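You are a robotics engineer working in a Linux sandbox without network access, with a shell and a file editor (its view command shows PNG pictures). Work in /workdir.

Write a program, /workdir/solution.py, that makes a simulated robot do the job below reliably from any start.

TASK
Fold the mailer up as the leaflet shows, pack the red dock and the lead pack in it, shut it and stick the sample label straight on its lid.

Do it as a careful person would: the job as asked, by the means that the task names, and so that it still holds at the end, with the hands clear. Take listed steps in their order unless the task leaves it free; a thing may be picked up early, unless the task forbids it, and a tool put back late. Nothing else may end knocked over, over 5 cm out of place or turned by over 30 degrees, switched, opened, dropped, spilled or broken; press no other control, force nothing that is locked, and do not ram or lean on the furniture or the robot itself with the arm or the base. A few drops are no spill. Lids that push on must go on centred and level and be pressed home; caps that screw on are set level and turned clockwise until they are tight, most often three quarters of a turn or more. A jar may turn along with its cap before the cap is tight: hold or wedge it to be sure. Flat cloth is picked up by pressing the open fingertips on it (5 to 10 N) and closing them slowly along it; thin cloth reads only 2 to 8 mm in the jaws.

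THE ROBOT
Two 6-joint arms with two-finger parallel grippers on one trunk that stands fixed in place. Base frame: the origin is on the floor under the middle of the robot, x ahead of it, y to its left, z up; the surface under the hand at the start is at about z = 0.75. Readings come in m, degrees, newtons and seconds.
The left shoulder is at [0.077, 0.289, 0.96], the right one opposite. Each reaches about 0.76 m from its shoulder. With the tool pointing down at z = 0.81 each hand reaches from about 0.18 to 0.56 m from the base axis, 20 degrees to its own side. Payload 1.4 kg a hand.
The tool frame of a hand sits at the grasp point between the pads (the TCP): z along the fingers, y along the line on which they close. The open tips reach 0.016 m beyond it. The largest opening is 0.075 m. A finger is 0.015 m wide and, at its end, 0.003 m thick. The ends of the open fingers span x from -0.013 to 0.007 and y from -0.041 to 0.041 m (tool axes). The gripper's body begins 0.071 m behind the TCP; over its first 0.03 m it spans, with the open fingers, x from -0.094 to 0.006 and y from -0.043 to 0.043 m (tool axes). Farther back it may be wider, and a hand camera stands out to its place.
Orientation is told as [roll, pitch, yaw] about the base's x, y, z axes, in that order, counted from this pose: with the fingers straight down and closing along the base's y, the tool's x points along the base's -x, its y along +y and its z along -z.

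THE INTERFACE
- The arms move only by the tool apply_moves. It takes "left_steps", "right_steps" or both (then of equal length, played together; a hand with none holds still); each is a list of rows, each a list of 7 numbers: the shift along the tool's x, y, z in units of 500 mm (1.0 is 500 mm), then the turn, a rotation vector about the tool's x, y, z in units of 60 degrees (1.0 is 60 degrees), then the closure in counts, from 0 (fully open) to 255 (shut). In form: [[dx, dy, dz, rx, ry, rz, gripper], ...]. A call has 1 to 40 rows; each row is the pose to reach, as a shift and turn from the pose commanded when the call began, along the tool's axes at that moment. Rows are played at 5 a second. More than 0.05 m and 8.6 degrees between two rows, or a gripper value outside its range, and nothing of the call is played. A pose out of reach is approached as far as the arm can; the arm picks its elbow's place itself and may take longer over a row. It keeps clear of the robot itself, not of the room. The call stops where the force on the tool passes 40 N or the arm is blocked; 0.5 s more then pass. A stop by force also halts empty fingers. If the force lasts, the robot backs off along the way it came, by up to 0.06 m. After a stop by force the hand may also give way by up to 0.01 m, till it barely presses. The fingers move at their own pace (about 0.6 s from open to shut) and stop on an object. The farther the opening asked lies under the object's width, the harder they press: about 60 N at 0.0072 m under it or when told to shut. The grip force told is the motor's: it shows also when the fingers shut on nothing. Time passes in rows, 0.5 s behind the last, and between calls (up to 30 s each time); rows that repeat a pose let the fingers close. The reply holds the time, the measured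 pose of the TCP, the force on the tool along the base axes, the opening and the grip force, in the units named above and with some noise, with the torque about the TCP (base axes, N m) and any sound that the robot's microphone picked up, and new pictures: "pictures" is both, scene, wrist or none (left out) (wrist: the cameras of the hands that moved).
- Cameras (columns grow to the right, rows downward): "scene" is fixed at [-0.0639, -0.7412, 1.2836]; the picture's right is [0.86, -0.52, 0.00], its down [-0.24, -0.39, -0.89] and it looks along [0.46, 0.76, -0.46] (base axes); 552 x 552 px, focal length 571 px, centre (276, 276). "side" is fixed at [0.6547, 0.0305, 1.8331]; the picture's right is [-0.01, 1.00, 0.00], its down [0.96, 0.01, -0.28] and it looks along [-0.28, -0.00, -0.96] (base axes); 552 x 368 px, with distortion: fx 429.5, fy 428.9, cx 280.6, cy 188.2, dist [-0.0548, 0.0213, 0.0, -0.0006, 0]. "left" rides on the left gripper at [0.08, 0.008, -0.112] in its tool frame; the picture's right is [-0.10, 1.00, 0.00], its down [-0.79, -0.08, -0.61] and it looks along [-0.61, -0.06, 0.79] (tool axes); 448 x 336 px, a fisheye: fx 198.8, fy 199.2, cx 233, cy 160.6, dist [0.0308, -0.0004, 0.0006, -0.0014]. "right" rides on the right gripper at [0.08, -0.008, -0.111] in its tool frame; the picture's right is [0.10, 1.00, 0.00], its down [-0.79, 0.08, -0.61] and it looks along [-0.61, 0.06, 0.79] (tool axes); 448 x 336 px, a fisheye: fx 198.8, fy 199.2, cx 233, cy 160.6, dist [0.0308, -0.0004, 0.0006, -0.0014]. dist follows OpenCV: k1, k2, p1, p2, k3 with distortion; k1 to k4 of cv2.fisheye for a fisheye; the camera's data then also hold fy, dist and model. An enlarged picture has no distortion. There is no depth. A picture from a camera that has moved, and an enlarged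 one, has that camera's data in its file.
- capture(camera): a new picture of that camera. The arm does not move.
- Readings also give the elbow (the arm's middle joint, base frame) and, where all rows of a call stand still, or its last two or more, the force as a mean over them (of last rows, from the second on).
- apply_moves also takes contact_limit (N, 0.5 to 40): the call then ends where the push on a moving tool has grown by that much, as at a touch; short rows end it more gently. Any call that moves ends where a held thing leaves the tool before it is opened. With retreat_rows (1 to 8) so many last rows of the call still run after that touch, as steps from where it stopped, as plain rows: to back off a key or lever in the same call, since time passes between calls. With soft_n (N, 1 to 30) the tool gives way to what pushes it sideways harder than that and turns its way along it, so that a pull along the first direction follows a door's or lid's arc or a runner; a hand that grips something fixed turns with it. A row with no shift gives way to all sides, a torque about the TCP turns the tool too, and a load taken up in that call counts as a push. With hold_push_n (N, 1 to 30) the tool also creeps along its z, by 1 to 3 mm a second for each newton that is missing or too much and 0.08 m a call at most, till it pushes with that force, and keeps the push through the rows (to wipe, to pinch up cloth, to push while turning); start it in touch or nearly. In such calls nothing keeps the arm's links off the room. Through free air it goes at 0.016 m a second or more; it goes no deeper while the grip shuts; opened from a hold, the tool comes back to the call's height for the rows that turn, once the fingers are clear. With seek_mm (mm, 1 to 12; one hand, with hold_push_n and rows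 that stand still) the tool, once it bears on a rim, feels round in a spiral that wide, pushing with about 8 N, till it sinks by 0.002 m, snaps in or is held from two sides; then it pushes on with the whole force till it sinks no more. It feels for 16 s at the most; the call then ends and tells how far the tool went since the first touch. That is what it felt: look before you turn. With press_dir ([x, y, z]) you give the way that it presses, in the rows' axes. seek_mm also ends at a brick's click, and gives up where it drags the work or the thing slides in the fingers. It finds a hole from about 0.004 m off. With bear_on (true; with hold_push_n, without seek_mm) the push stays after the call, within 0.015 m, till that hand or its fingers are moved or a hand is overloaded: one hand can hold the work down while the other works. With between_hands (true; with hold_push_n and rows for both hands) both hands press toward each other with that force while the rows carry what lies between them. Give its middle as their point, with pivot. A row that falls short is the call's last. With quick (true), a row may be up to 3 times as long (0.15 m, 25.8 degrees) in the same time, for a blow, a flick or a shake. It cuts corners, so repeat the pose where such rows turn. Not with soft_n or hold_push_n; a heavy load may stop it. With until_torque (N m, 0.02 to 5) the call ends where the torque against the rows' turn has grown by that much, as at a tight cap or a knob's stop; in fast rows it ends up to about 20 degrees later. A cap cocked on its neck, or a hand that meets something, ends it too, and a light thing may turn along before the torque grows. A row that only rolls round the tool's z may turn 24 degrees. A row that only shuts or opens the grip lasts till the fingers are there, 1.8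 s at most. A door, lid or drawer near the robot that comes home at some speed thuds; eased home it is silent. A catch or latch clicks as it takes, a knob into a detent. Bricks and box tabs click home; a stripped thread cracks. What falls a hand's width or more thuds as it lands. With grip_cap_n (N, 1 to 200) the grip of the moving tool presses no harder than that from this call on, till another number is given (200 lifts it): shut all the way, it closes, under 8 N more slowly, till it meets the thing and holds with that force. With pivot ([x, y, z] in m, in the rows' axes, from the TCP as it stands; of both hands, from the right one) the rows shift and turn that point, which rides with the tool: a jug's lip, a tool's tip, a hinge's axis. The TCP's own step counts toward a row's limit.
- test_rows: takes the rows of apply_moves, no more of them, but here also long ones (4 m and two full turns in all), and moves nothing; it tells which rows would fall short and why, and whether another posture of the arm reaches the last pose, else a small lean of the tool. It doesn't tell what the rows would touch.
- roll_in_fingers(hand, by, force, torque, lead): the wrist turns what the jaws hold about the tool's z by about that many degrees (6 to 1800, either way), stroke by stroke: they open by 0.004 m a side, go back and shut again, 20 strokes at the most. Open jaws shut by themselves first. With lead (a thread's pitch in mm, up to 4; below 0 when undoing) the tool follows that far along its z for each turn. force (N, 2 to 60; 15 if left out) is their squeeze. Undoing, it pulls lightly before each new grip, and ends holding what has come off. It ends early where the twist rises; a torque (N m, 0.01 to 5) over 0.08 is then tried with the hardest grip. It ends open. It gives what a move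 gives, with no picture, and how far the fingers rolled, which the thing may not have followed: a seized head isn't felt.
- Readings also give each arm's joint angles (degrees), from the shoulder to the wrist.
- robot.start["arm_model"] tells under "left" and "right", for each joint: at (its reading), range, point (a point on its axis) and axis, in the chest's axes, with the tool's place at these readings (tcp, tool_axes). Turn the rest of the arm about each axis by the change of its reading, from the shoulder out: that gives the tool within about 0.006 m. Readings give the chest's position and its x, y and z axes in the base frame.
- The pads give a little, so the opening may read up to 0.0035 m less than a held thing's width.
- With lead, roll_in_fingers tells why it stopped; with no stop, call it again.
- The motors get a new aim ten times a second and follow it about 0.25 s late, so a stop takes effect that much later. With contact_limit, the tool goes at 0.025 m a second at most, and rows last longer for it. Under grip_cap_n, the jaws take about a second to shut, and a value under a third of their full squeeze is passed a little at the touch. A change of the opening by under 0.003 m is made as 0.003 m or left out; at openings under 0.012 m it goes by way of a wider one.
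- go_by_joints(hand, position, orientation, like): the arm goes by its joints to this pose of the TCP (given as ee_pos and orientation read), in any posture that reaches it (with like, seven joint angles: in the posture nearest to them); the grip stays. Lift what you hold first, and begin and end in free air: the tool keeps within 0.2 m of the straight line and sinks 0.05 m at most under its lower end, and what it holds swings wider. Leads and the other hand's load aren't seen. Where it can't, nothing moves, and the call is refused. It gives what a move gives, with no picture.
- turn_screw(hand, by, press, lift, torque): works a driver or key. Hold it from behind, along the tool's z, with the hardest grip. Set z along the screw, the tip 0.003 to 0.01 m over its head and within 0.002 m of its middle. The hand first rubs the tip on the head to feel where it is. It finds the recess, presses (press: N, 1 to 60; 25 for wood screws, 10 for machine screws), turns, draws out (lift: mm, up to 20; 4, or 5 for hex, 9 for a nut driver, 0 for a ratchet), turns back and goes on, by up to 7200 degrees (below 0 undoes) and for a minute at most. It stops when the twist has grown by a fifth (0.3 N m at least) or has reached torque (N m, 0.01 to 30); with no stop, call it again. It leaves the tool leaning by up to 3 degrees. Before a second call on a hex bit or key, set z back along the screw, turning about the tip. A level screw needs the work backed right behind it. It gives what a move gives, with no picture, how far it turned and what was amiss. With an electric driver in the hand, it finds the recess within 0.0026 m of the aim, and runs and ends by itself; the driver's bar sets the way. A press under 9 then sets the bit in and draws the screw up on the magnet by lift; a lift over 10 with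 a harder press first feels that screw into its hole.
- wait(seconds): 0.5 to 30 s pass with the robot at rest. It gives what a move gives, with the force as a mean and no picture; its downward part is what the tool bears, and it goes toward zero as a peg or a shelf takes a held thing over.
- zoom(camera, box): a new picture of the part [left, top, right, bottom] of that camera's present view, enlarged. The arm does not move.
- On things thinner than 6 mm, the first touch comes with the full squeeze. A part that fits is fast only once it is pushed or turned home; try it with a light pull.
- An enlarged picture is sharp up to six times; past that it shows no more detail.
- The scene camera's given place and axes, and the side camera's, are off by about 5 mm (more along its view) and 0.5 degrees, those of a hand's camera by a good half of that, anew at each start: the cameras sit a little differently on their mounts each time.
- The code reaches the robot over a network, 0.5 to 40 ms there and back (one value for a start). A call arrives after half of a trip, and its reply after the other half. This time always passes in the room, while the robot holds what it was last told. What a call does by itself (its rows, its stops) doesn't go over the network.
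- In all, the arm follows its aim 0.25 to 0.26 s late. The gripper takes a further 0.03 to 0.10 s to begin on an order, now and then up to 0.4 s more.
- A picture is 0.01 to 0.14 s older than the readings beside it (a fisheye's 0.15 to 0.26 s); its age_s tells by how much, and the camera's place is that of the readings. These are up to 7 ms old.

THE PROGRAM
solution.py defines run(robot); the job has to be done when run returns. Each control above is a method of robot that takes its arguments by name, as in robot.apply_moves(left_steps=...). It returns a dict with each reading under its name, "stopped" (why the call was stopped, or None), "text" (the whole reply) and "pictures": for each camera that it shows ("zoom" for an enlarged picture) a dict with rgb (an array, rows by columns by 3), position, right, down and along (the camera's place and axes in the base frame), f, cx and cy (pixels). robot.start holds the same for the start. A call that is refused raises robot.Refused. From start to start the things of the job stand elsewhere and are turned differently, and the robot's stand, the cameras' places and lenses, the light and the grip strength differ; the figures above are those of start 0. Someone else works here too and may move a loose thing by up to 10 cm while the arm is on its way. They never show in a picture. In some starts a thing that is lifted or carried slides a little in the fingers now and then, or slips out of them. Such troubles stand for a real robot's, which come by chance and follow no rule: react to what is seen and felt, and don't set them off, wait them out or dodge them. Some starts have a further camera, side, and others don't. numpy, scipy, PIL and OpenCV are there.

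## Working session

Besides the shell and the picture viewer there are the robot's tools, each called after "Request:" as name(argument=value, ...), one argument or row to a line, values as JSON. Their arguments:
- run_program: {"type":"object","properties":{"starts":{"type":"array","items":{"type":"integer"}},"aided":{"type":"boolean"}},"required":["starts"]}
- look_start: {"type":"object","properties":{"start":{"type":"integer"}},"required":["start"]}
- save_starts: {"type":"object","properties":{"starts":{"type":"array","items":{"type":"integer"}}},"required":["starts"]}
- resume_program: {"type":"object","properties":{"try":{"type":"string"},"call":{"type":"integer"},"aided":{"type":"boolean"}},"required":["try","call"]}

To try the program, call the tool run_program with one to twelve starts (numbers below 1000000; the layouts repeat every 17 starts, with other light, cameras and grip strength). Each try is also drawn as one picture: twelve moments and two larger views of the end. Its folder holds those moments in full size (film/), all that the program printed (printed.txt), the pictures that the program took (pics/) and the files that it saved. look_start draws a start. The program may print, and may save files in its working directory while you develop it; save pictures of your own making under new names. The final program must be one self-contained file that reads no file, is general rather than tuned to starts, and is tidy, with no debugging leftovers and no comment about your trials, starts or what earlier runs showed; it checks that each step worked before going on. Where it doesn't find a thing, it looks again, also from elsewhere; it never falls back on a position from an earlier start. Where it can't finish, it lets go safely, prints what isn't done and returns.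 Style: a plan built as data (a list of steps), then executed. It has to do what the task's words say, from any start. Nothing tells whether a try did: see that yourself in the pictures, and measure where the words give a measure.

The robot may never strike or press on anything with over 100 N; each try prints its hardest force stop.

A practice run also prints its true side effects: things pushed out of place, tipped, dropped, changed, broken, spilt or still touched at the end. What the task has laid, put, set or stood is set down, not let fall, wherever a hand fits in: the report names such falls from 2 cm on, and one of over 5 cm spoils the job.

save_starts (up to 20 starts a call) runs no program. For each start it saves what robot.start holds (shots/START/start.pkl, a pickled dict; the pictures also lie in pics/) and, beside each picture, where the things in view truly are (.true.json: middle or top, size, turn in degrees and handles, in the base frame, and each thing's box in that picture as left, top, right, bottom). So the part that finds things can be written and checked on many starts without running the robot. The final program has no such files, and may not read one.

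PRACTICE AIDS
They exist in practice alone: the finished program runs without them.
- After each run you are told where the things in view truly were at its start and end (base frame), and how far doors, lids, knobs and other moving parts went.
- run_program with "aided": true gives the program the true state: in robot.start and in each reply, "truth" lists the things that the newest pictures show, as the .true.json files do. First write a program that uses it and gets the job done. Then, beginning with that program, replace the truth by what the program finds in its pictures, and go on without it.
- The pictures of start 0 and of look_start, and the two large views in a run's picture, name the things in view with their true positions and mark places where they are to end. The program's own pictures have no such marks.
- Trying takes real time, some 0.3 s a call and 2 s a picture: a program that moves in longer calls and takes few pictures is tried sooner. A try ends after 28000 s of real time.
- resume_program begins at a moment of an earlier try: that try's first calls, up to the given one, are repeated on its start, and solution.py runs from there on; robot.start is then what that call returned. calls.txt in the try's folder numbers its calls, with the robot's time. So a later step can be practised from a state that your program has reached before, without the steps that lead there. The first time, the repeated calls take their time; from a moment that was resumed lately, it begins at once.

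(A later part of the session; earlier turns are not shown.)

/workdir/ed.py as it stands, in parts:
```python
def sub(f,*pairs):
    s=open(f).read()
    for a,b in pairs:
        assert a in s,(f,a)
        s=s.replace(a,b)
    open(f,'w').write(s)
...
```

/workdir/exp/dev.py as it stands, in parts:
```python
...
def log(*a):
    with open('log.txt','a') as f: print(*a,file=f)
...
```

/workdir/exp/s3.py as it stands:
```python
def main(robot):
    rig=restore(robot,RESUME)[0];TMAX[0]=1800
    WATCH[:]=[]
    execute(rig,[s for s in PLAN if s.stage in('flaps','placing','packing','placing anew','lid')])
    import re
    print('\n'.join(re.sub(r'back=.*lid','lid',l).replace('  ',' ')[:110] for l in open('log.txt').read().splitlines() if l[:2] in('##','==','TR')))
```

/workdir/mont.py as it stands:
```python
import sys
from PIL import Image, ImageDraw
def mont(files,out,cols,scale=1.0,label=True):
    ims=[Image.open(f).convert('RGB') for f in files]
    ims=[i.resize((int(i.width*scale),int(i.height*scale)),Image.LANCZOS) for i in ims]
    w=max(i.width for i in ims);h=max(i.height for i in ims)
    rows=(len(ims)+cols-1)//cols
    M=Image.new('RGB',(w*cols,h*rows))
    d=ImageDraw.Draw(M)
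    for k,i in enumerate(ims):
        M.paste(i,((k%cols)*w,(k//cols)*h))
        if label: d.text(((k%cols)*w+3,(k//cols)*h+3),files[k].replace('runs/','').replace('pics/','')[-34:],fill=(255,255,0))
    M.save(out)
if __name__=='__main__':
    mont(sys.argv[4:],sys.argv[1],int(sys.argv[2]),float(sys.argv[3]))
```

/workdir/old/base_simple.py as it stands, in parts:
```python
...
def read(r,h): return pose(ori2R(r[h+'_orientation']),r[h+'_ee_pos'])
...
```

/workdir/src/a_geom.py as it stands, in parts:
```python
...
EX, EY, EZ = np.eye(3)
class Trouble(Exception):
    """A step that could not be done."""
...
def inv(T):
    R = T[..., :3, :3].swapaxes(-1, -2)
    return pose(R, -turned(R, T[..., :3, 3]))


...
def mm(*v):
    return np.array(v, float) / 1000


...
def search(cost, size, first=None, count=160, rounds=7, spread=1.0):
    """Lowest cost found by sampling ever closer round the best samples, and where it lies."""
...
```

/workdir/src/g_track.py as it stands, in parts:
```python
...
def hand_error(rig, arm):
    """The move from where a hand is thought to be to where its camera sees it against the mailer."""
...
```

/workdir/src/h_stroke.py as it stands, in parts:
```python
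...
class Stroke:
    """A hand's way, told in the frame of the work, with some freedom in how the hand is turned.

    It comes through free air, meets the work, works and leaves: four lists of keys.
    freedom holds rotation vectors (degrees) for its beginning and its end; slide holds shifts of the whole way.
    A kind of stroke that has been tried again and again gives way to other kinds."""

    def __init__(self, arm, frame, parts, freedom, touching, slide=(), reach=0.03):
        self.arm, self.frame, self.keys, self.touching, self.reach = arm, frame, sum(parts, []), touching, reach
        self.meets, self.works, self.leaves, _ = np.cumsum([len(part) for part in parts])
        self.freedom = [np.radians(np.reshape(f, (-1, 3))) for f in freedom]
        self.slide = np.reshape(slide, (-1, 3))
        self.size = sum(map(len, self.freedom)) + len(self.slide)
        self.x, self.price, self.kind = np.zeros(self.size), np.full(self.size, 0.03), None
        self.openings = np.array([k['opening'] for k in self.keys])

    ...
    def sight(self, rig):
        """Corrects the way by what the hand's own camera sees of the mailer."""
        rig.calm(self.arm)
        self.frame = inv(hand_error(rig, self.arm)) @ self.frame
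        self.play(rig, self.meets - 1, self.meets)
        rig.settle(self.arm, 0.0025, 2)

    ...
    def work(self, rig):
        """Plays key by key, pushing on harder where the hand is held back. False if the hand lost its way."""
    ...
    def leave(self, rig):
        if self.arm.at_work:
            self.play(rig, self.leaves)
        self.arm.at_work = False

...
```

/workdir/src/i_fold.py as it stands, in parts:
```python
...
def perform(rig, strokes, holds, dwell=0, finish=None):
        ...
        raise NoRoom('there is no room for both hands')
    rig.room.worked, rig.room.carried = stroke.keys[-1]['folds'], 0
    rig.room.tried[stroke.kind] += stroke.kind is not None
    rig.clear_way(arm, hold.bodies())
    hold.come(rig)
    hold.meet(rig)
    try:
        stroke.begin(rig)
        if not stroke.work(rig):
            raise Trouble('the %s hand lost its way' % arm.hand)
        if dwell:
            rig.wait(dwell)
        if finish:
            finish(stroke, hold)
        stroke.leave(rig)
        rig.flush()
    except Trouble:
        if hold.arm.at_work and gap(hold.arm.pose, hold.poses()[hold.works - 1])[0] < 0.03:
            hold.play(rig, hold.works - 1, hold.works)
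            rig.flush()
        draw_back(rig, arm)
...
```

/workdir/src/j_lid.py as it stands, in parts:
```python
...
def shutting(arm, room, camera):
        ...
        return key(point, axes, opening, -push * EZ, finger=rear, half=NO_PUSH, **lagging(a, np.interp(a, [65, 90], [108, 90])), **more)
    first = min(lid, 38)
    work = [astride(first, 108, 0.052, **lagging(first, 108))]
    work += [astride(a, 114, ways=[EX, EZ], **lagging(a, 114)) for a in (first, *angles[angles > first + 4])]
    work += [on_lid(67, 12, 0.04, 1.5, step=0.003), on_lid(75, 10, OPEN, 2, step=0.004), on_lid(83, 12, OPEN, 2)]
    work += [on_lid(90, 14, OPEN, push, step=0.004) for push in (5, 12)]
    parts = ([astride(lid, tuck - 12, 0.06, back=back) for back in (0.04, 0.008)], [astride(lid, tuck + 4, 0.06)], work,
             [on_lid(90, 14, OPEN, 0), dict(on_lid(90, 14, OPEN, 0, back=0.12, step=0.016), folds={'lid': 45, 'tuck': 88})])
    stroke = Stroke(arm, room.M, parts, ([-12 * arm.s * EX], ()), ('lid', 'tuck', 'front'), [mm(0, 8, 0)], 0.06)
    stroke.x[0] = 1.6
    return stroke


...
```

```bash
cd /workdir && cat src/k_pack.py; sed -n '/## pack the pack/,$p' runs/098_start95/log.txt | sed 's/  */ /g; s/back=.*lid/lid/' | cut -c1-150 | head -40
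```

```text
# ---------------------------------------------------------------- packing
# Where the fingertips take a thing, its width there, the force of the grip, and its seat in the mailer.
Load = namedtuple('Load', 'spot width force seat')
LOADS = {'pack': Load(mm(-10, 0, 10), 0.036, 14, mm(5, -24, 0)), 'dock': Load(mm(-11, 0, 25), 0.04, 25, mm(5, 26, 0))}
PACKING_LEAN = 26


def taking(arm, T, name, lean):
    load = LOADS[name]

    def at(height, slack, **more):
        return key(load.spot + height * EZ, rot(-EY, lean) @ DOWN, load.width + slack, half=NO_PUSH, **more)
    parts = ([at(0.075, 0.024)], [at(0.04, 0.024, step=0.012), at(0, 0.024)], [], [at(0.02, -0.01), at(0.085, -0.01, step=0.014)])
    return Stroke(arm, T, parts, ([6 * EX], ()), (name, 'tray', 'bench'), reach=0.045)


def take(rig, name):
    """The hand looks at the thing from right above it, and takes it across its short side, leaning as it must in the mailer if it can."""
    room, load, T = rig.room, LOADS[name], located(rig, name)
    room.things.pop(name, None)
    for lean in (PACKING_LEAN, 12, -2, -16):
        if (stroke := best_of([taking(arm, T @ flat_pose(0, 0, turn, 0), name, lean) for arm in rig.arms.values() for turn in (0, 180)], room)).tight < 0.8:
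            break
    else:
        forget(room, name)
        raise NoRoom('no hand gets at the ' + name)
    arm = stroke.arm
    log('   plan', arm.hand, lean, round(stroke.tight, 2), stroke.x.round(1))  # DEV
    rig.clear_way(rig.other(arm), stroke.bodies())
    stroke.come(rig)
    stroke.frame = found_again(room, close_up(rig, arm, apply(T, load.spot * EZ)), name, stroke.frame)
    stroke.meet(rig)
    rig.settle(arm, 0.0025, 1)
    rig.grip(arm, load.width - 0.01, load.force)
    arm.load = name, lean
    forget(room, name)
    stroke.leave(rig)
    check_load(rig, arm)


def check_load(rig, arm):
    rig.flush()
    name = arm.load[0]
    log('   load', round(arm.width * 1e3, 1), rig.reply[arm.hand + '_gripper_force'])  # DEV
    if arm.width < arm.opening + 0.002:
        arm.load = None
        rig.grip(arm, OPEN)
        raise Trouble('the %s is not in the hand' % name)


def carrier(rig, name):
    return next((arm for arm in rig.arms.values() if arm.load and arm.load[0] == name), None)


def putting(arm, T, name, lean):
    """The thing comes in from the side, is set down and let go."""
    load = LOADS[name]

    def at(height, slack=-0.01, aside=0, **more):
        return key(load.spot + [0, aside, height], rot(-EY, lean) @ DOWN, load.width + slack, half=NO_PUSH, **more)
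    parts = ([at(0.088, aside=0.12 * arm.s * (lean == PACKING_LEAN)), at(0.085, step=0.02)], [at(0.012, step=0.012)], [at(-0.004, step=0.004)],
             [at(-0.002, 0.009), at(-0.002, 0.009), at(0.085, 0.009, step=0.014)])
    return Stroke(arm, T, parts, ([1 * EX], ()), ('bench',))


def packing(arm, room, name):
    return putting(arm, room.M @ shift(LOADS[name].seat), name, PACKING_LEAN)


def putting_aside(arm, room):
    """Puts the load on a free place of the bench that the hand reaches at ease, turned away from its shoulder."""
    yaw, reach = (v.ravel() for v in np.meshgrid(np.arange(-60, 61, 5), np.arange(0.3, 0.46, 0.03)))
    T = flat_pose(*CHAIN[arm.hand][0][0, :2], yaw) @ shift(reach[:, None] * EX)
    slabs = np.array([BODY['trunk'], *room.things.values(), block(room.M @ shift(0.05 * EX), 0.24, 0.2, 0, 0.1)])
    free = np.minimum(room.free_bench(T[:, :3, 3]), slab_distances(slabs, T[:, :3, 3]).min(0))
    bare = copy.copy(room)
    bare.M = None
    tight = np.max([stroke.tightness(np.zeros((len(T), 1)), bare, moves=T).max(0)
                    for stroke in (putting(arm, np.eye(4), *arm.load), taking(arm, np.eye(4), arm.load[0], PACKING_LEAN))], 0)
    return putting(arm, T[(np.minimum(free, 0.075) - abs(yaw) / 6000 - 0.03 * tight ** 4).argmax()], *arm.load)


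def set_down(rig, stroke, into_mailer=False):
    arm, name = stroke.arm, stroke.arm.load[0]
    log('   plan', arm.hand, round(stroke.tight, 2), stroke.x.round(1))  # DEV
    rig.clear_way(rig.other(arm), stroke.bodies())
    stroke.come(rig)
    check_load(rig, arm)
    if into_mailer:
        stroke.sight(rig)
    stroke.meet(rig)
    stroke.work(rig)
    arm.load = None
    stroke.leave(rig)
    note_thing(rig.room, name, stroke.frame)
    rig.grip(arm, OPEN)


def pack(rig, name):
    """A thing that had to be taken with another lean is first set down where it can be taken anew."""
    if not carrier(rig, name):
        take(rig, name)
    room, arm = rig.room, carrier(rig, name)
    if arm.load[1] != PACKING_LEAN:
        return set_down(rig, putting_aside(arm, room).choose(room))
    stroke = packing(arm, room, name).choose(room)
    if stroke.tight < 0.9 or not make_room(rig, [stroke], stroke.tight):
        set_down(rig, stroke, True)


def look_inside(rig):
    """Notes what lies in its place in the mailer, clear of the wings and the tuck."""
    look(rig)
    room, clues = rig.room, look_down(rig, rig.room.M, 0.02)
    for name in LOADS:
        if not carrier(rig, name) and (T := find_thing(clues, name)) is not None and gap(T, room.M)[0] < 0.15:
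            log('   inside', name, ((inv(room.M) @ T)[:2, 3] * 1e3).round(1), yaw_of(inv(room.M) @ T).round(1))  # DEV
            note_thing(room, name, T)
            room.packed.discard(name)
            if (abs(apply(inv(room.M) @ T, SHAPES[name]) - mm(7, 0, 0))[:, :2] < mm(46, 63)).all():
                room.packed.add(name)
                forget(room, name)


def look_at_lid(rig):
    """The open box's rim can pass for a shut lid, but not while the dock is to be seen."""
    room = rig.room
    look(rig)
    if room.folds['lid'] > 80 and find_thing(look_down(rig, room.M, 0.02), 'dock') is not None:
        room.folds['lid'], room.worked = 0.0, dict(SHUT_LID)
        look(rig)
## pack the pack
 plan right 26 0.0 [0.]
 find pack 1.7
 close [-7.8 2.6] 1.7
 load 35.4 13.4
 plan right 0.16 [-0.6]
 load 35.4 13.0
 near 0.21 [-0. -1.3 1.1] [ 2.9 -0.2 -2.9]
 3 @552 [-19. -19. -55.] [] [] 90/88/98/95 w 35 26
== @559 t998 q0.56/1 lid=-60 OL=90 OR=90 TL=90 TR=90(94) tuck=83 WL=71(98) WR=98(94?) M 407 149 -2
 find pack 3.8
 find dock 2.2
## pack the pack
TROUBLE no hand gets at the pack
== @567 t1007 q0.79/1 lid=-61 OL=90 OR=90 TL=90 TR=90(94) tuck=84 WL=97 WR=95 M 406 145 0
 find pack 3.8
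 find dock 3.8
## pack the pack
 find dock 1.2
 find label 2.7
 find pack 3.8
 find pack 3.8
 find pack 3.8
 find pack 3.8
 find pack 3.8
 find pack 3.8
 find pack 3.8
 find pack 3.8
 find pack 3.8
 find pack 3.8
 find pack 3.8
 find pack 3.8
 find pack 3.8
 find pack 3.8
TROUBLE the pack is not to be seen
== @624 t1072 q0.77/1 lid=-61 OL=90 OR=90 TL=90 TR=90(94) tuck=84 WL=97 WR=94 M 406 145 0
 find pack 3.8
 find dock 3.8
## pack the pack
 find dock 1.1
```

```bash
cd /workdir && sed -n '/## shut the lid/,$p' runs/099_start92/log.txt | sed 's/  */ /g' | cut -c1-100 | head -16; grep -B8 -m1 "## pack the pack" runs/098_start95/log.txt | sed 's/  */ /g; s/back=.*lid/lid/' | cut -c1-150; sed -n '540,556p' runs/098_start95/calls.txt | tr '\n' ';'; ls runs/098_start95/pics | grep -v json | awk -F_ '$1>=530 && $1<=560' | tr '\n' ' '; ls runs/098_start95/pics | wc -l
```

```text
## shut the lid
 plan left 0.27 [ 2. -0.]
 near 0.52 [ 0.5 -0.9 2.8] [ 0.1 -0.2 -0.9]
 3 @576 [ 7. -1. 2.] [] 14/109/-99 [10, 108] w 52 52
 4 @577 [ 6. -1. 0.] [0. 0.] 14/114/-99 [10, 114] w 37 36
 5 @578 [ 5. -1. -1.] [ 0.6 -0.2] 28/114/-99 [24, 114] w 37 38
 6 @579 [3. 1. 1.] [ 1.3 -1. ] 47/114/-99 [38, 114] w 37 38
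 7 @580 [ 2. 3. -0.] [ 1.8 -1.3] 55/114/-99 [50, 114] w 37 38
 8 @581 [-2. 2. -3.] [ 2.6 -2.1] 61/112/-99 [57, 114] w 37 39
 9 @582 [0. 2. 2.] [ 3. -3.] 71/104/-99 [62, 114] w 40 40
 10 @583 [-9. -1. 0.] [] 69/104/-99 [67, 107] w 41 40
 11 @584 [-0. -2. 4.] [] 82/97/-99 [75, 101] w 75 75
 12 @585 [ 2. -3. 3.] [] 89/90/-99 [83, 95] w 75 75
 13 @586 [ 1. -3. -1.] [] 92/88/-99 [90, 90] w 75 75
 14 @587 [ 2. -3. -0.] [] 92/88/-99 [90, 90] w 75 75
== @593 t1034 q0.78/1 back=90 BEL=90 BER=90 front=90 FEL=90 FER=90 IL=90(84) IR=90 lid=92 OL=90 OR=9
 4 @526 [ 2. -3. -3.] [-0.5] 103 [98] 90/90/98/103 w 53 54
 5 @527 [3. 2. 1.] [-1.5] 114 [118] 90/90/98/114 w 43 43
 6 @528 [1. 4. 1.] [-0.9] 137 [142] 90/90/98/137 w 33 33
 7 @529 [3. 2. 0.] [0.4] 163 [165] 90/90/98/163 w 23 22
== @536 t962 q0.81/1 lid=-60(-56?) OL=90 OR=90 TL=90 TR=90(93) tuck=84 WL=97 WR=95 M 394 85 -8
## place the mailer for packing
 place 1.1 0.8 0.16 [0.353 0.063] -4
== @541 t966 q0.80/1 lid=-60(-56?) OL=90 OR=90 TL=90 TR=90(93) tuck=84 WL=97 WR=95 M 395 85 -8
## pack the pack
540 964.6 s zoom;541 966.0 s wait;542 971.2 s apply_moves;543 971.2 s capture;544 971.3 s zoom;545 974.0 s apply_moves;546 976.8 s apply_moves;547 978.9 s apply_moves;548 985.1 s apply_moves;549 986.2 s apply_moves;550 986.3 s capture;551 987.2 s apply_moves;552 990.0 s apply_moves;553 992.5 s apply_moves;554 994.1 s apply_moves;555 996.5 s apply_moves;556 996.5 s capture;533_left.png 546_left.png 547_right.png 548_zoom.png 551_right.png 722
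```

```bash
cd /workdir && ls runs/098_start95/pics | grep -v json | awk -F_ '$1>=385 && $1<=420' | tr '\n' ' '; python3 - <<'E'
import json,glob
for f in sorted(glob.glob('/workdir/runs/098_start95/pics/*.json'))[:400:60]:
    print(f[-20:],list(json.load(open(f)).keys()));break
import re
n=0;k=0
for l in open('/workdir/runs/098_start95/calls.txt'):
    p=l.split()
    if not p[0].isdigit(): continue
    if p[3] in('capture','zoom'): k+=1
    if p[0] in('550','558'): print(l,k)
fs=sorted(glob.glob('/workdir/runs/098_start95/pics/*.png'),key=lambda f:int(f.split('/')[-1].split('_')[0]));print(len(fs),k,fs[-1])
E
```

```text
386_zoom.png 388_zoom.png 390_zoom.png 392_zoom.png 394_zoom.png 396_zoom.png 398_zoom.png 401_zoom.png 403_zoom.png 405_zoom.png 407_zoom.png 409_zoom.png 411_zoom.png 414_right.png 417_zoom.png 5/pics/000_left.json ['position', 'right', 'down', 'along', 'f', 'cx', 'cy', 'fy', 'dist', 'model', 'age_s']
550 986.3 s capture
 191
558 996.7 s zoom
 194
361 357 /workdir/runs/098_start95/pics/846_zoom.png
```

```bash
cd /workdir && cat > pic.py <<'E'
"""pic.py RUN cols scale calls... : montage of the pictures taken at these calls"""
import sys,glob,os
run=sorted(glob.glob('/workdir/runs/'+sys.argv[1]+'*'))[-1]
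calls=[int(l.split()[0]) for l in open(run+'/calls.txt') if l.split()[0].isdigit() and l.split()[3] in('capture','zoom')]
fs=sorted(glob.glob(run+'/pics/*.png'),key=lambda f:int(f.split('/')[-1].split('_')[0]))
m=dict(zip(calls[::-1],fs[::-1]));want=[]
for a in sys.argv[4:]:
    lo,hi=(a.split('-')*2)[:2];want+=[c for c in calls if int(lo)<=c<=int(hi) and c in m]
print(want);os.system('rm -f v/a.png; python3 mont.py v/a.png %s %s %s'%(sys.argv[2],sys.argv[3],' '.join(m[c] for c in want)))
E
python3 pic.py 098_start95 3 1 550 556-558 560 561
```

```text
[550, 556, 557, 558, 561]
```

View /workdir/v/a.png

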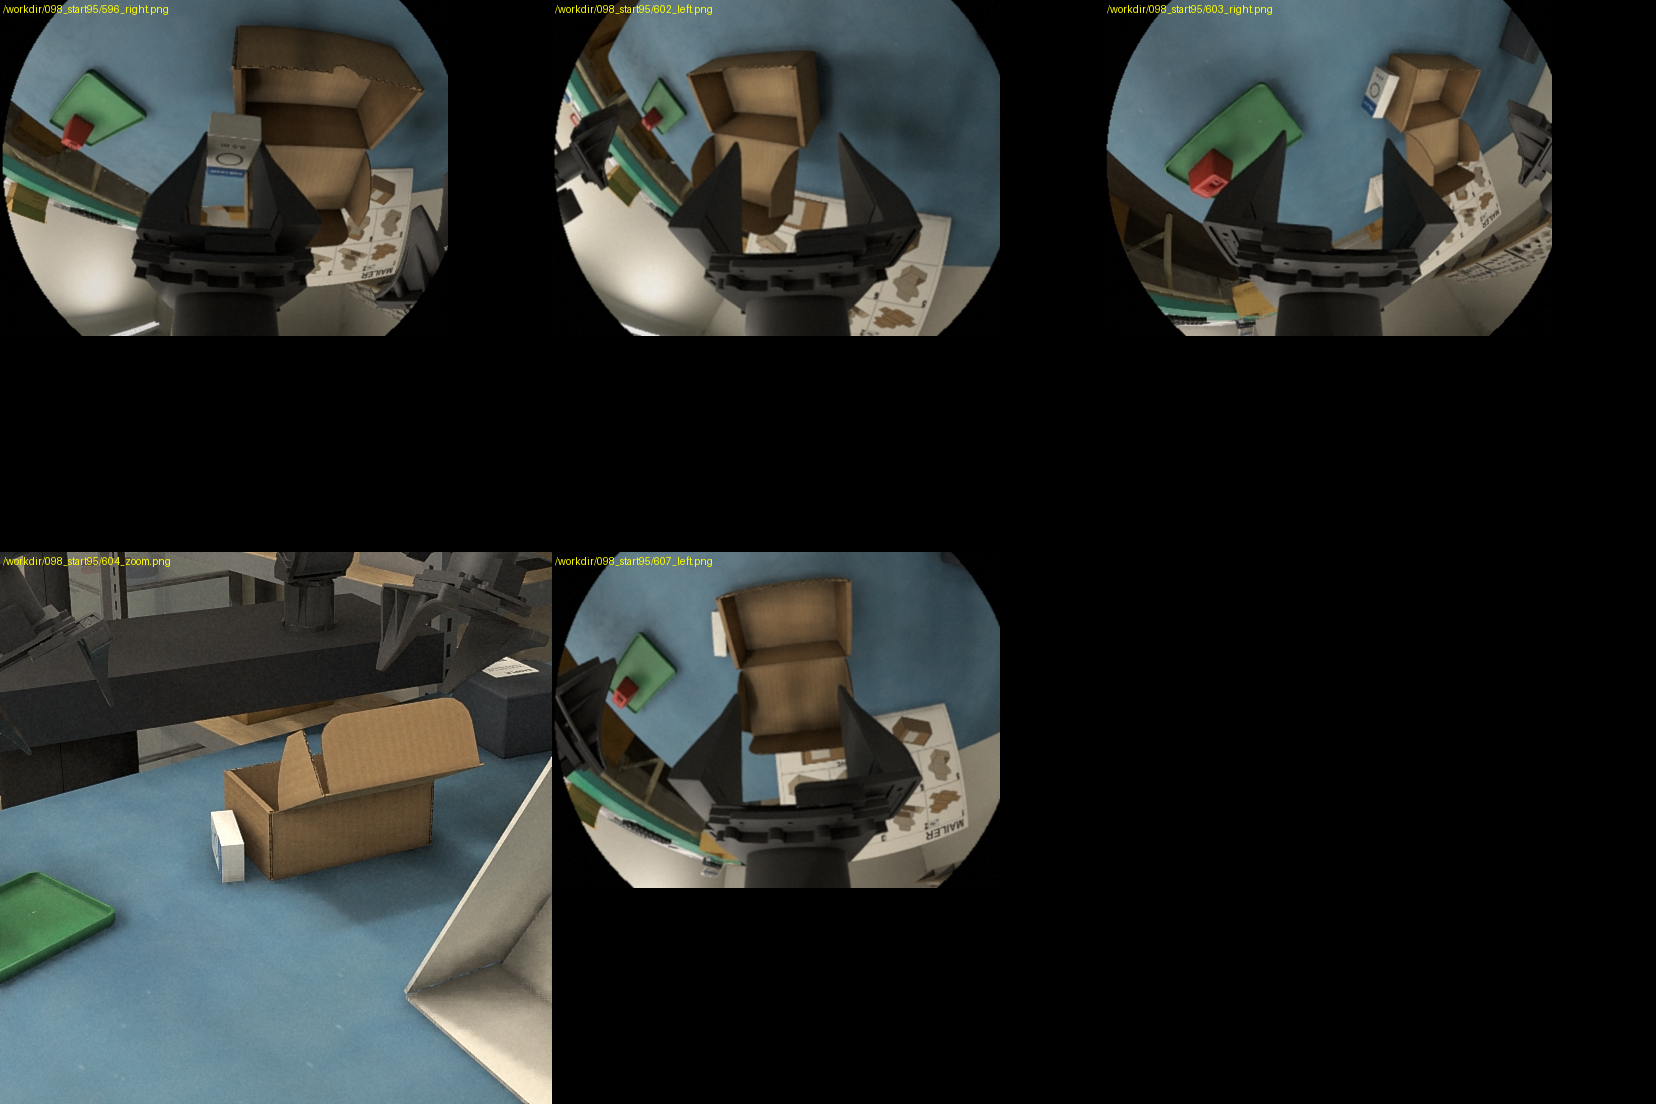

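```bash
cd /workdir && sed -n '/^def look(/,$p' src/g_track.py; python3 - <<'E'
import glob,re,collections,numpy as np
Q=collections.defaultdict(list)
for d in glob.glob('/workdir/runs/098_*')+glob.glob('/workdir/runs/089_*')+glob.glob('/workdir/runs/083_*'):
    for p in open(d+'/log.txt').read().split('## ')[1:]:
        for q in re.findall(r'near (\S+)',p): Q[re.sub('left |right ','',p.split('\n')[0])].append(float(q))
for k,v in Q.items(): print(k,len(v),sorted(v)[:5],np.median(v))
E
```

```text
def look(rig):
    """Sees where the mailer lies and how it is folded; in doubt, with a wider search and from elsewhere."""
    room, results = rig.room, []
    for swing in (0, 20, -20, 0):
        clues = watch(rig, swing)
        dump(rig, 'look', clues)  # DEV
        for result in readings(room, clues):
            results.append(result)
            M, folds, sure = max(results, key=lambda result: result[2])
            if sure > max(0.5 - 0.025 * len(results), 0.33):
                room.M, room.worked = M, {}
                room.folds.update(folds, **hidden_folds(folds))
                report(rig, sure, len(results))  # DEV
                return
        if room.folds['back'] > 45 and (tipped := tipped_reading(room, clues))[2] > max(sure + 0.1, 0.35):
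            room.M, room.folds, results = *tipped[:2], []
            log('TIPPED', round(tipped[2], 2))  # DEV
            with contextlib.suppress(Trouble):
                tip_back(rig)
    raise Trouble('the mailer cannot be made out')


def hand_error(rig, arm):
    """The move from where a hand is thought to be to where its camera sees it against the mailer."""
    room, clue = rig.room, clues_of(rig, rig.hand_view(arm), slack=(0.004, 0.8))
    dump(rig, 'near', [clue], tip=arm.pose)  # DEV
    thought = clue.view.T.copy()
    sure = fit_edges([clue], room.M, room.folds, [], reaches=(12, 8, 5, 3, 2), anchor=1e-5)[2]
    error = clue.view.T @ inv(thought)
    log('   near', round(sure, 2), ((error @ arm.pose - arm.pose)[:3, 3] @ room.M[:3, :3] * 1e3).round(1), np.degrees(log_rot(error[:3, :3])).round(1))  # DEV
    if sure < 0.2:
        raise Trouble('the mailer is not as it was')
    return error


raise the front wall 116 [0.19, 0.3, 0.31, 0.34, 0.37] 0.55
set the front wall upright 40 [0.21, 0.22, 0.23, 0.27, 0.27] 0.435
lift a wing 86 [0.26, 0.38, 0.38, 0.39, 0.39] 0.535
raise the back wall 35 [0.24, 0.26, 0.27, 0.32, 0.35] 0.49
fold in the back ear 81 [0.52, 0.54, 0.56, 0.56, 0.57] 0.65
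fold in the front ear 84 [0.57, 0.59, 0.61, 0.62, 0.66] 0.735
kink the flap 93 [0.63, 0.64, 0.64, 0.64, 0.64] 0.71
straighten the front wall 36 [0.62, 0.65, 0.66, 0.66, 0.66] 0.72
straighten the back wall 36 [0.61, 0.62, 0.64, 0.64, 0.64] 0.695
roll in the wall 189 [0.29, 0.36, 0.47, 0.52, 0.52] 0.69
bend the tuck 61 [0.38, 0.38, 0.4, 0.45, 0.45] 0.68
bend the wing 33 [0.57, 0.58, 0.58, 0.58, 0.59] 0.72
crease the wing 110 [0.62, 0.62, 0.62, 0.63, 0.64] 0.82
place the mailer for packing 9 [0.68, 0.68, 0.69, 0.72, 0.72] 0.72
pack the pack 35 [0.21, 0.28, 0.74, 0.74, 0.75] 0.8
pack the dock 32 [0.68, 0.69, 0.7, 0.71, 0.71] 0.74
stand the lid up 33 [0.54, 0.57, 0.58, 0.62, 0.64] 0.73
shut the lid 60 [0.47, 0.47, 0.48, 0.49, 0.49] 0.65
stick the label on 54 [0.23, 0.37, 0.46, 0.46, 0.46] 0.68
press the label down 31 [0.53, 0.58, 0.61, 0.64, 0.65] 0.69
place the mailer for the label 13 [0.52, 0.53, 0.63, 0.64, 0.64] 0.65
```

```bash
cd /workdir && python3 - <<'E'
import glob,re
for d in sorted(glob.glob('/workdir/runs/098_*')+glob.glob('/workdir/runs/089_*')+glob.glob('/workdir/runs/083_*')):
    P=open(d+'/log.txt').read().split('## ')
    for i,p in enumerate(P[1:],1):
        for m in re.finditer(r'near (\S+) (\[.*?\])',p):
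            if float(m[1])<0.385 and (float(m[1])<0.3 or not re.search('front wall|a wing|back wall',p.split('\n')[0])):
                print(d[-12:].replace('start',''),p.split('\n')[0],m[1],m[2].replace('  ',' '),re.findall(r' M (\S+ \S+ \S+)',P[i-1])[-1:],re.findall(r' M (\S+ \S+ \S+)',p)[-1:],'again' if i+1<len(P) and P[i+1].split('\n')[0]==p.split('\n')[0] else '')
E
cat src/l_label.py
```

```text
/083_58 set the front wall upright 0.27 [-7.9 1.3 0.5] ['450 160 -12'] ['450 159 -12'] 
/083_61 pack the pack 0.28 [ 1.1 0.5 -7.2] ['367 31 0'] ['373 43 7'] 
/083_62 set the front wall upright 0.21 [-4.5 -1.6 -1.5] ['300 -57 -29'] ['300 -57 -29'] 
/083_62 raise the back wall 0.27 [ 1.1 -0.2 -0.1] ['327 10 7'] ['327 10 7'] 
/083_68 raise the back wall 0.26 [-2.  0.6 -1.3] ['345 40 9'] ['345 38 9'] 
/083_71 stick the label on 0.37 [-0.5 3.5 2.8] ['396 25 -20'] ['390 16 -22'] 
/083_74 lift a wing 0.26 [-4.7 -4.8 -1.3] ['350 118 -7'] ['349 119 -7'] again
/089_79 set the front wall upright 0.23 [-3.7 4.1 -2.1] ['299 -57 -29'] ['300 -57 -29'] 
/089_80 roll in the right wall 0.36 [-10.1 -9.3 -0.4] ['402 48 2'] ['419 13 4'] again
/089_80 roll in the right wall 0.29 [-9.2 -5.8 2.4] ['419 13 4'] ['434 -21 -1'] again
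/089_83 stick the label on 0.23 [ 1.1 -0.9 1.2] ['358 -75 2'] ['362 -76 3'] 
/089_89 bend the tuck 0.38 [-1.8 0.  5.3] ['398 52 -2'] ['400 56 -2'] 
098_100 set the front wall upright 0.27 [-3.3 1.  0.2] ['349 40 17'] ['349 40 17'] again
/098_92 bend the tuck 0.38 [-2.  0.2 2.3] ['400 107 0'] ['390 108 0'] 
/098_94 set the front wall upright 0.29 [-2.2 0.6 -0.6] ['422 31 3'] ['422 30 3'] 
/098_95 raise the front wall 0.19 [-4.2 2.5 -1.3] ['280 112 28'] ['281 112 27'] again
/098_95 pack the pack 0.21 [-0. -1.3 1.1] ['395 85 -8'] ['407 149 -2'] again
/098_96 set the front wall upright 0.22 [-0.6 3.6 -3.6] ['300 -57 -29'] ['300 -57 -29'] 
/098_98 raise the back wall 0.24 [-0.1 4.9 1.3] ['388 22 -1'] ['387 20 -1'] 


# ---------------------------------------------------------------- the label
LABEL, LABEL_SEAT, ON_FEEDER = tier(80, 60, 0)[[0, 1, 3, 2]], shift(mm(0, -20, 65.2)), shift(mm(0, 0, 75))
# A grasp of the label's end tells the camera's side, and how the fingers are turned on the label.
LABEL_GRASPS = [(camera, turn) for camera in (1, -1) for turn in (0, 15, -15, 30, -30)]


def fit_label(clues, T, spread):
    """The label's pose near T, from its outline in the pictures, or None. spread tells how far it may be shifted (mm) and turned."""
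    def placed(x):
        return T @ pose(rv(np.radians((x * spread)[3:])), (x * spread)[:3] / 1000)

    def misfit(x, view, rays):
        corners = apply(placed(x), LABEL) - view.T[:3, 3]
        sides, middle = unit(np.cross(corners, np.roll(corners, -1, 0))), corners.mean(0)
        return 1000 * norm(T[:3, 3] - view.T[:3, 3]) * ((rays @ sides.T * -np.sign(sides @ middle)).max(1) + 0.5 / view.f[0])

    def fit(seen):
        x = np.zeros(6)
        for loss in ('soft_l1', 'cauchy'):
            x = least_squares(lambda x: np.concatenate([0.3 * x] + [misfit(x, *s) for s in seen]), x, loss=loss, f_scale=0.5, max_nfev=15).x
        return x
    seen = []
    for c in clues:
        expected, found = c.view.project(apply(T, LABEL)), [(0.55, None)]
        area = cv2.contourArea(np.float32(expected)) + 1
        for outline in outlines(c, sheets):
            if 0.6 < cv2.contourArea(outline) / area < 1.5 and norm(outline.mean(0) - expected.mean(0)) ** 2 < area:
                sight = c.view, c.view.rays(outline[np.linspace(0, len(outline) - 1, 80).astype(int)]) @ c.view.T[:3, :3].T
                found.append((np.exp(-misfit(fit([sight]), *sight) ** 2).mean(), sight))
        log('   label fits', np.round(sorted(f[0] for f in found), 2))  # DEV
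        seen += filter(None, [max(found, key=lambda f: f[0])[1]])
    if seen: log('   label', (fit(seen) * spread).round(1))  # DEV
    return placed(fit(seen)) if seen else None


def label_key(grasp, slope, x, z, opening=SHUT, **more):
    """The lower fingertip at x and z from the middle of the label's near end."""
    camera, turn = grasp
    axes = rot(EY, slope) @ rot(EZ, turn) @ pointing(EX, camera * EY)
    return key(mm(x - 40, 0, z), axes, opening, finger=-np.sign(axes[2, 1]), half=NO_PUSH, **more)


def peeling(arm, T, grasp, slope):
    """The lower finger gets under the label's free end and lifts it as the jaws shut; then the hand peels it off."""
    wide = max(0.034, 0.016 / np.cos(np.radians(slope)))

    def at(*place, **more):
        return label_key(grasp, slope, *place, folds=SHUT_LID, **more)
    lifting = [at(0, z, opening, back=-0.012, step=0.003) for z, opening in np.linspace([0, wide - 0.004], [6, 0.02], 2 + (wide > 0.04))]
    parts = ([at(-6, -3, wide, back=0.038)], [at(-6, -3, wide, back=-0.012), lifting[0]],
             lifting[1:] + [at(11, 3, 0.008, step=0.003), at(13, 6, step=0.002), at(13, 6)]
             + [at(13 + 0.3 * h, 6 + h, step=0.004) for h in (12, 25, 40, 55, 85)], [at(38, 98)])
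    return Stroke(arm, T, parts, ([2.5 * EY], ()), ('label', 'feeder'), reach=0.05)


def laying(arm, room, grasp):
    """The label's far end meets the lid first, and the hand swings down about it."""
    def at(angle, *opening, **more):
        x, _, z = rot(EY, angle) @ (-66.5 * EX)
        return label_key(grasp, 54, 78 + x, z, *opening, folds=SHUT_LID, **more)
    parts = ([at(62, moved=shift(0.025 * EZ))], [], [at(angle, step=0.004) for angle in (62, 48, 34, 20, 6)],
             [at(6, 0.012, moved=shift(mm(x, 0, z)), step=0.004) for x, z in ((0, 0), (0, 0), (-18, 1), (-34, 24), (-38, 38))])
    return Stroke(arm, room.M @ LABEL_SEAT, parts, ([8 * EY], ()), ('lid',))


def label_ways(rig):
    """For each grasp: what it costs to peel the label with it, the way to do so, the way to lay it, and the grasp."""
    room, T = rig.room, located(rig, 'label') @ ON_FEEDER
    arm, ways = nearest_arm(rig, T), []
    for grasp in LABEL_GRASPS:
        peels = {slope: peeling(arm, T, grasp, slope).choose(room) for slope in (42, 58, 70)}
        costs = {slope: peel.cost + max(grasp[1] / 55, -grasp[1] / 90) ** 2 + ((slope - 42) / 70) ** 2 for slope, peel in peels.items()}
        slope = min(costs, key=costs.get)
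        peels[slope].slope = slope  # DEV
        ways.append((costs[slope], peels[slope], laying(arm, room, grasp).choose(room), grasp))
    return ways


def peel_label(rig):
    """The hand looks at the label from close by before it takes it."""
    room, (_, stroke, lay, grasp) = rig.room, min(label_ways(rig), key=lambda way: way[0] + way[2].cost)
    arm = stroke.arm
    if max(stroke.tight, lay.tight) > 0.9:
        forget(room, 'label')
        raise NoRoom('no hand gets the label onto the lid')
    log('   plan', arm.hand, grasp, stroke.slope, round(stroke.tight, 2), stroke.x.round(1))  # DEV
    rig.clear_way(rig.other(arm), stroke.bodies())
    stroke.come(rig)
    clues = close_up(rig, arm, stroke.frame[:3, 3])
    stroke.frame = fit_label(clues, found_again(room, clues, 'label', room.places['label']) @ ON_FEEDER, (6, 6, 5, 1, 1, 5))
    if stroke.frame is None:
        raise Trouble('the label cannot be made out')
    stroke.meet(rig)
    rig.settle(arm, 0.002, 2)
    arm.load = 'label', grasp
    forget(room, 'label')
    stroke.work(rig)
    stroke.leave(rig)


def pinning(arm, room):
    """Ways to pin the label on the lid, while the fingers that laid it pull free of its glue."""
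    spot, strokes = apply(LABEL_SEAT, mm(16, 0, 0)), []
    for lean, swing in ((0.8, 0), (0.8, 70), (0.8, -70), (0.3, 0)):
        def at(height, **more):
            return key(spot + height * EZ, at_ease(arm, room.M, spot, lean) @ rot(EZ, swing), folds=SHUT_LID, **more)
        parts = ([at(0.03, back=0.05), at(0.01)], [at(0, push=-1.5 * EZ, step=0.0016), at(0, push=-9 * EZ)], [], [at(0.01, step=0.004), at(0.03, back=0.05)])
        strokes.append(Stroke(arm, room.M, parts, (0.7 * ANY_WAY, ()), NAMES, [mm(7, 0, 0), mm(0, 8, 0)]))
    return strokes


def stick_label(rig):
    room = rig.room
    if not carrier(rig, 'label'):
        peel_label(rig)
    arm = carrier(rig, 'label')
    stroke = laying(arm, room, arm.load[1]).choose(room)
    hold = best_of(pinning(rig.other(arm), room), room, Sweep(stroke.bodies()[:, stroke.leaves:]))
    log('   plan', arm.hand, round(stroke.tight, 2), stroke.x.round(1), round(hold.tight, 2), hold.x.round(1))  # DEV
    rig.clear_way(hold.arm, stroke.bodies())
    stroke.begin(rig)
    stroke.work(rig)
    arm.load = None
    with contextlib.suppress(Trouble):
        hold.begin(rig)
        rig.flush()
    snap(rig)  # DEV
    stroke.leave(rig)
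    rig.flush()
    snap(rig)  # DEV
    hold.leave(rig)


def return_label(rig, arm):
    stroke = laying(arm, rig.room, arm.load[1])
    stroke.frame, stroke.touching = rig.room.places['feeder'] @ ON_FEEDER, ('feeder',)
    stroke.choose(rig.room).come(rig)
    stroke.work(rig)
    arm.load = None
    stroke.leave(rig)


def dabbing(arm, room):
    """The fingertips press the label down spot by spot, from its far end on."""
    axes, spots = at_ease(arm, room.M, np.zeros(3)), [apply(room.label, mm(x, y, 0)) for x in (30, 10, -10, -30) for y in (0, 20, -20)]
    dabs = [key(spot + height * EZ, axes, push=-push * EZ, step=step)
            for spot in spots for height, push, step in ((0.009, 0, 0.01), (0, 1.5, 0.0016), (0, 4, 1), (0, 7, 1), (0, 7, 1), (0.009, 0, 0.004))]
    parts = [key(spots[0] + height * EZ, axes) for height in (0.06, 0.03)], dabs, [], [key(spots[-1] + 0.06 * EZ, axes, step=0.015)]
    return Stroke(arm, room.M, parts, (0.4 * ANY_WAY, ()), ('lid', 'tuck', 'front', 'back', 'wing left', 'wing right'))


def press_label(rig):
    perform_alone(rig, [dabbing(arm, rig.room) for arm in rig.arms.values()])
    rig.flush()
    rig.room.pressed = True


def look_at_label(rig):
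    room = rig.room
    look(rig)
    T = fit_label(look_down(rig, room.M, 0.065), room.M @ LABEL_SEAT, (15, 15, 2, 1, 3, 15))
    room.label = None if T is None else flat_pose(*(inv(room.M) @ T)[:2, 3], yaw_of(inv(room.M) @ T), LABEL_SEAT[2, 3])


def to_pack(rig):
    first, second = (packing(nearest_arm(rig, located(rig, name)), rig.room, name).choose(rig.room) for name in LOADS)
    return [first], [[second]]


def to_finish(rig):
    ways, later = label_ways(rig), copy.copy(rig.room)
    later.folds = {**later.folds, 'lid': 7, 'tuck': 85}
    lays = [lay for cost, _, lay, _ in ways if cost < min(way[0] for way in ways) + 0.25]
    return lays, [[shutting(arm, later, arm.s * EY) for arm in rig.arms.values()], pinning(rig.other(lays[0].arm), later)[::3]]


def place_mailer(rig, purpose):
    """While its front wall is still a handle, the mailer goes where it leaves room round the things and for the strokes of that purpose."""
    (strokes, also), room = purpose(rig), copy.copy(rig.room)
    room.things = {**room.things, **{name: block(T, 0.15, 0.11, -0.05, 0.15) for name, T in room.places.items() if name != 'tray'}}
    M, lowest, staying = best_place(room, strokes, min(stroke.tight for stroke in strokes), also, 2.2)
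    if lowest < staying - 2.5:
        carry(rig, M)
    else:
        room.placed.add(purpose.__name__)
```

```bash
cd /workdir && PYTHONPATH=. python3 - <<'E'
from ed import *
sub('src/g_track.py',("def hand_error(rig, arm):","def hand_error(rig, arm, least=0.2):"),("    if sure < 0.2:\n        raise Trouble('the mailer is not as it was')","    if sure < least:\n        raise Trouble('the mailer is not as it was')"))
sub('src/h_stroke.py',("inv(hand_error(rig, self.arm)) @","inv(hand_error(rig, self.arm, self.sure)) @"),
("self.x, self.price, self.kind = np.zeros(self.size), np.full(self.size, 0.03), None","self.x, self.price, self.kind, self.sure = np.zeros(self.size), np.full(self.size, 0.03), None, sure"),
("slide=(), reach=0.03):","slide=(), reach=0.03, sure=0.2):"),
("    A kind of stroke that has been tried again and again gives way to other kinds.","    sure is how well the hand's own picture must show the mailer where it is expected.\n    A kind of stroke that has been tried again and again gives way to other kinds."))
sub('src/k_pack.py',("([1 * EX], ()), ('bench',))","([1 * EX], ()), ('bench',), sure=0.5)"),
("""    stroke.work(rig)
    arm.load = None
    stroke.leave(rig)
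    note_thing""","""    if not stroke.work(rig):
        raise Trouble('the %s does not go down' % name)
    arm.load = None
    stroke.leave(rig)
    note_thing"""))
sub('src/l_label.py',("([8 * EY], ()), ('lid',))","([8 * EY], ()), ('lid',), sure=0.33)"),("'wing left', 'wing right'))","'wing left', 'wing right'), sure=0.33)"),("'lid': 7, 'tuck': 85}","'lid': 7}"))
sub('src/j_lid.py',("[mm(0, 8, 0)], 0.06)","[mm(0, 8, 0)], 0.06, 0.33)"))
E
grep -n "hand_error" src/*.py | cut -c1-120; awk '/## set the front wall/{f=1} /## lift a wing/{f=0} f' runs/098_start100/log.txt | sed 's/  */ /g' | cut -c1-130; sed -n '/^def pinching/,/^def fold_ear/p' src/i_fold.py
```

```text
src/g_track.py:300:def hand_error(rig, arm, least=0.2):
src/h_stroke.py:76:        self.frame = inv(hand_error(rig, self.arm, self.sure)) @ self.frame
## set the front wall upright
 plan right 0 0.1 [ 0.3 -0.5 0.5 0.2 0.4 0.8 -0.1] 0.0 [-0.3 0.7 0.4 0.1 0.4]
 near 0.32 [-5.5 0.1 0.4] [0.3 1.2 0. ]
 ! 113 stopped in row 1 (right hand): the force on the tool passed its limit at 56 N (the readings are from after the stop); the c
TROUBLE a move fell short: stopped in row 1 (right hand): the force on the tool passed its limit at 56 N (the readings are from af
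== @123 t188 q0.58/1 front=43 M 349 40 17
## set the front wall upright
 plan right 0 0.07 [ 0.2 -0.5 0.5 0.3 1.5 0.2 0.6] 0.0 [-0.7 1.3 0.4 0. 0.5]
 near 0.34 [-2.8 0.9 0.1] [ 0.4 1.1 -0.4]
 ! 127 stopped in row 1 (right hand): the force on the tool passed its limit at 50 N (the readings are from after the stop); the c
TROUBLE a move fell short: stopped in row 1 (right hand): the force on the tool passed its limit at 50 N (the readings are from af
== @137 t209 q0.57/1 front=43 M 349 40 17
## set the front wall upright
 plan right 0 0.18 [ 0.1 -0.4 0.5 0. 0.5 0.4 0.6] 0.06 [-0.3 1. 0.3 -0.2 0.5]
 near 0.27 [-3.3 1. 0.2] [ 0.3 1. -0.1]
 ! 142 stopped in row 1 (right hand): the force on the tool passed its limit at 47 N (the readings are from after the stop); the c
TROUBLE a move fell short: stopped in row 1 (right hand): the force on the tool passed its limit at 47 N (the readings are from af
== @152 t230 q0.58/1 front=43 M 349 40 17
## set the front wall upright
 plan right 0 0.2 [ 0.4 -0.5 0.4 -0.5 -0. -0. -0.7] 0.42 [-0.5 0.5 -0. 0.1 0.1]
 ! 153 stopped in row 21 (right hand): the force on the tool passed its limit at 40 N (the readings are from after the stop); the 
TROUBLE a move fell short: stopped in row 21 (right hand): the force on the tool passed its limit at 40 N (the readings are from a
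== @163 t249 q0.57/1 front=43 M 349 40 17
## set the front wall upright
 plan right 0 0.16 [-0.3 -0.3 0.6 -1.1 0.7 -1.5 -0.1] 0.0 [-1. 1.5 0.2 0.1 1.1]
 near 0.57 [-5. 0.6 1.9] [-0.2 1.1 0.3]
 3 @169 [-6. -1. -1.] [0.] 76 [64] 76/0/-0/0 w 0 0
 4 @170 [-4. -1. -1.] [-0.4] 93 [85] 93/0/-0/0 w 0 0
 5 @171 [-3. -1. -1.] [-0.8] 112 [106] 112/0/-0/0 w 0 0
 6 @172 [-1. -1. 1.] [-1.] 132 [126] 132/0/-0/0 w 0 0
 7 @173 [ 5. -1. -4.] [-1.3] 144 [147] 144/0/-0/0 w 0 0
 7 @174 [ 4. -1. -2.] [1.2] 145 [147] 145/0/-0/0 w 0 0
 7 @175 [ 3. -1. -1.] [2.9] 147 [147] 147/0/-0/0 w 0 0
== @182 t290 q0.62/1 front=89 FEL=-11 FER=-10 M 350 39 17
def pinching(arm, room, panel, point, inward, moments, turn, ending=None, first=None, opening=0.024):
    """The pads take a panel by its faces, from its edge, and lead it through the moments (folds, push, way).

    They meet it as if it had the first folds, and lead it on through the folds of the ending before they let go."""
    if ending is None:
        rest = sprung(moments[-1][0], 0.58)
        ending = [{name: (a + rest[name]) / 2 for name, a in moments[-1][0].items()}, rest]
    strokes, after, fingers = [], {panel: room.folds[panel], **ending[-1]}, rot(EZ, turn) @ inward
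    for s in (1, -1):
        def at(state, **more):
            return key(point, pointing(fingers, s * np.cross(EZ, fingers)), half=NO_PUSH, toward=inward, moved=panel_pose(room, panel, state), **more)
        parts = ([at(first, opening=opening, back=back) for back in (0.06, 0.0)],
                 [at(first, folds=first, feel=feel) for feel in ((), (), (), np.eye(3))],
                 [at(folds, folds=folds, push=push * way, ways=way) for folds, push, way in moments],
                 [at(folds, folds=folds) for folds in ending] + [at(after, folds=after, opening=0.024, back=back, step=0.01) for back in (0.0, 0.0, 0.06)])
        strokes.append(Stroke(arm, room.M, parts, ([12 * EZ], ()), (panel,), (), 0.06))
    return strokes


def back_strokes(arm, room, peak=151, lid=-97):
    angles = [a for a in (8, 25, 50, 75, 98, 120, 138) if room.folds['back'] + 4 < a < peak - 6] + [peak]
    moments = [({'back': a, 'lid': min(room.folds['lid'], np.interp(a, [20, peak], [0, lid]))}, np.interp(a, [0, 45], [0, 4.5]), rot(-EY, a) @ EZ)
               for a in angles]
    return pinching(arm, room, 'wing ' + arm.hand, mm(170, arm.s * 102, 0.8), -arm.s * EY, moments, 25 * arm.s)


def raise_back(rig):
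    """A lifted wing is the handle that leads the lid, and with it the back wall."""
    arm = max(rig.arms.values(), key=lambda arm: rig.room.folds['wing ' + arm.hand])
    perform(rig, back_strokes(arm, rig.room), holding(rig, (-28, 20), (4, 20)), dwell=16)


def on_face(room, panel, spot, folds):
    """The part of a key that puts the fingers against a panel's outer face."""
    T = panel_pose(room, panel, folds)
    return dict(point=apply(T, spot), toward=T[:3, 2], against=PANEL_SLABS[list(PANELS).index(panel)] @ inv(T))


def pressing(arm, room, panel, spot, peak, force, axes, slide=(), reach=0.07, freedom=1.0, lead=15, beside=()):
    """The shut fingers, turned like axes(angle), push a standing panel at spot(angle) round its crease, to the peak angle and back."""
    rest = room.folds[panel]
    after = {panel: max(rest, 0.58 * peak)}

    def at(angle, **more):
        return key(axes=axes(angle), share=np.clip((angle - rest) / (peak - rest), 0, 1), **on_face(room, panel, spot(angle), {panel: angle}), **more)
    work = []
    for angle in np.linspace(rest, peak, int((peak - rest) / 22) + 2)[1:]:
        way = panel_pose(room, panel, {panel: angle})[:3, 2]
        work.append(at(angle, folds={panel: angle}, push=force * np.interp(angle - rest, [0, 20, 100], [0, 0.5, 1]) * way, ways=way))
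    clear = after[panel] - 22
    parts = ([at(rest - lead, back=0.07), at(rest - lead, back=0.035, step=0.014), at(rest - lead, step=0.01)], [], work,
             [at(a, folds={panel: max(a, after[panel])}, step=0.01) for a in np.linspace(peak, clear, 4)[1:]]
             + [at(clear, folds=after, back=0.06, step=0.014)])
    return Stroke(arm, room.M, parts, (freedom * ANY_WAY, 0.5 * ANY_WAY), (panel, *beside), slide, reach)


def overfold_front(rig, peak=147):
    room = rig.room
    strokes = [pressing(arm, room, 'front', lambda _: mm(-101, arm.s * 38, 0), peak, 3.6, lambda _: at_ease(arm, room.M, mm(-60, 0, 0), 0.6), [mm(0, 8, 0)])
               for arm in rig.arms.values()]
    perform(rig, strokes, holding(rig, (32, 0), (4, 28), 14), dwell=15)


def fold_ear(rig, end, side, peak=152):
```

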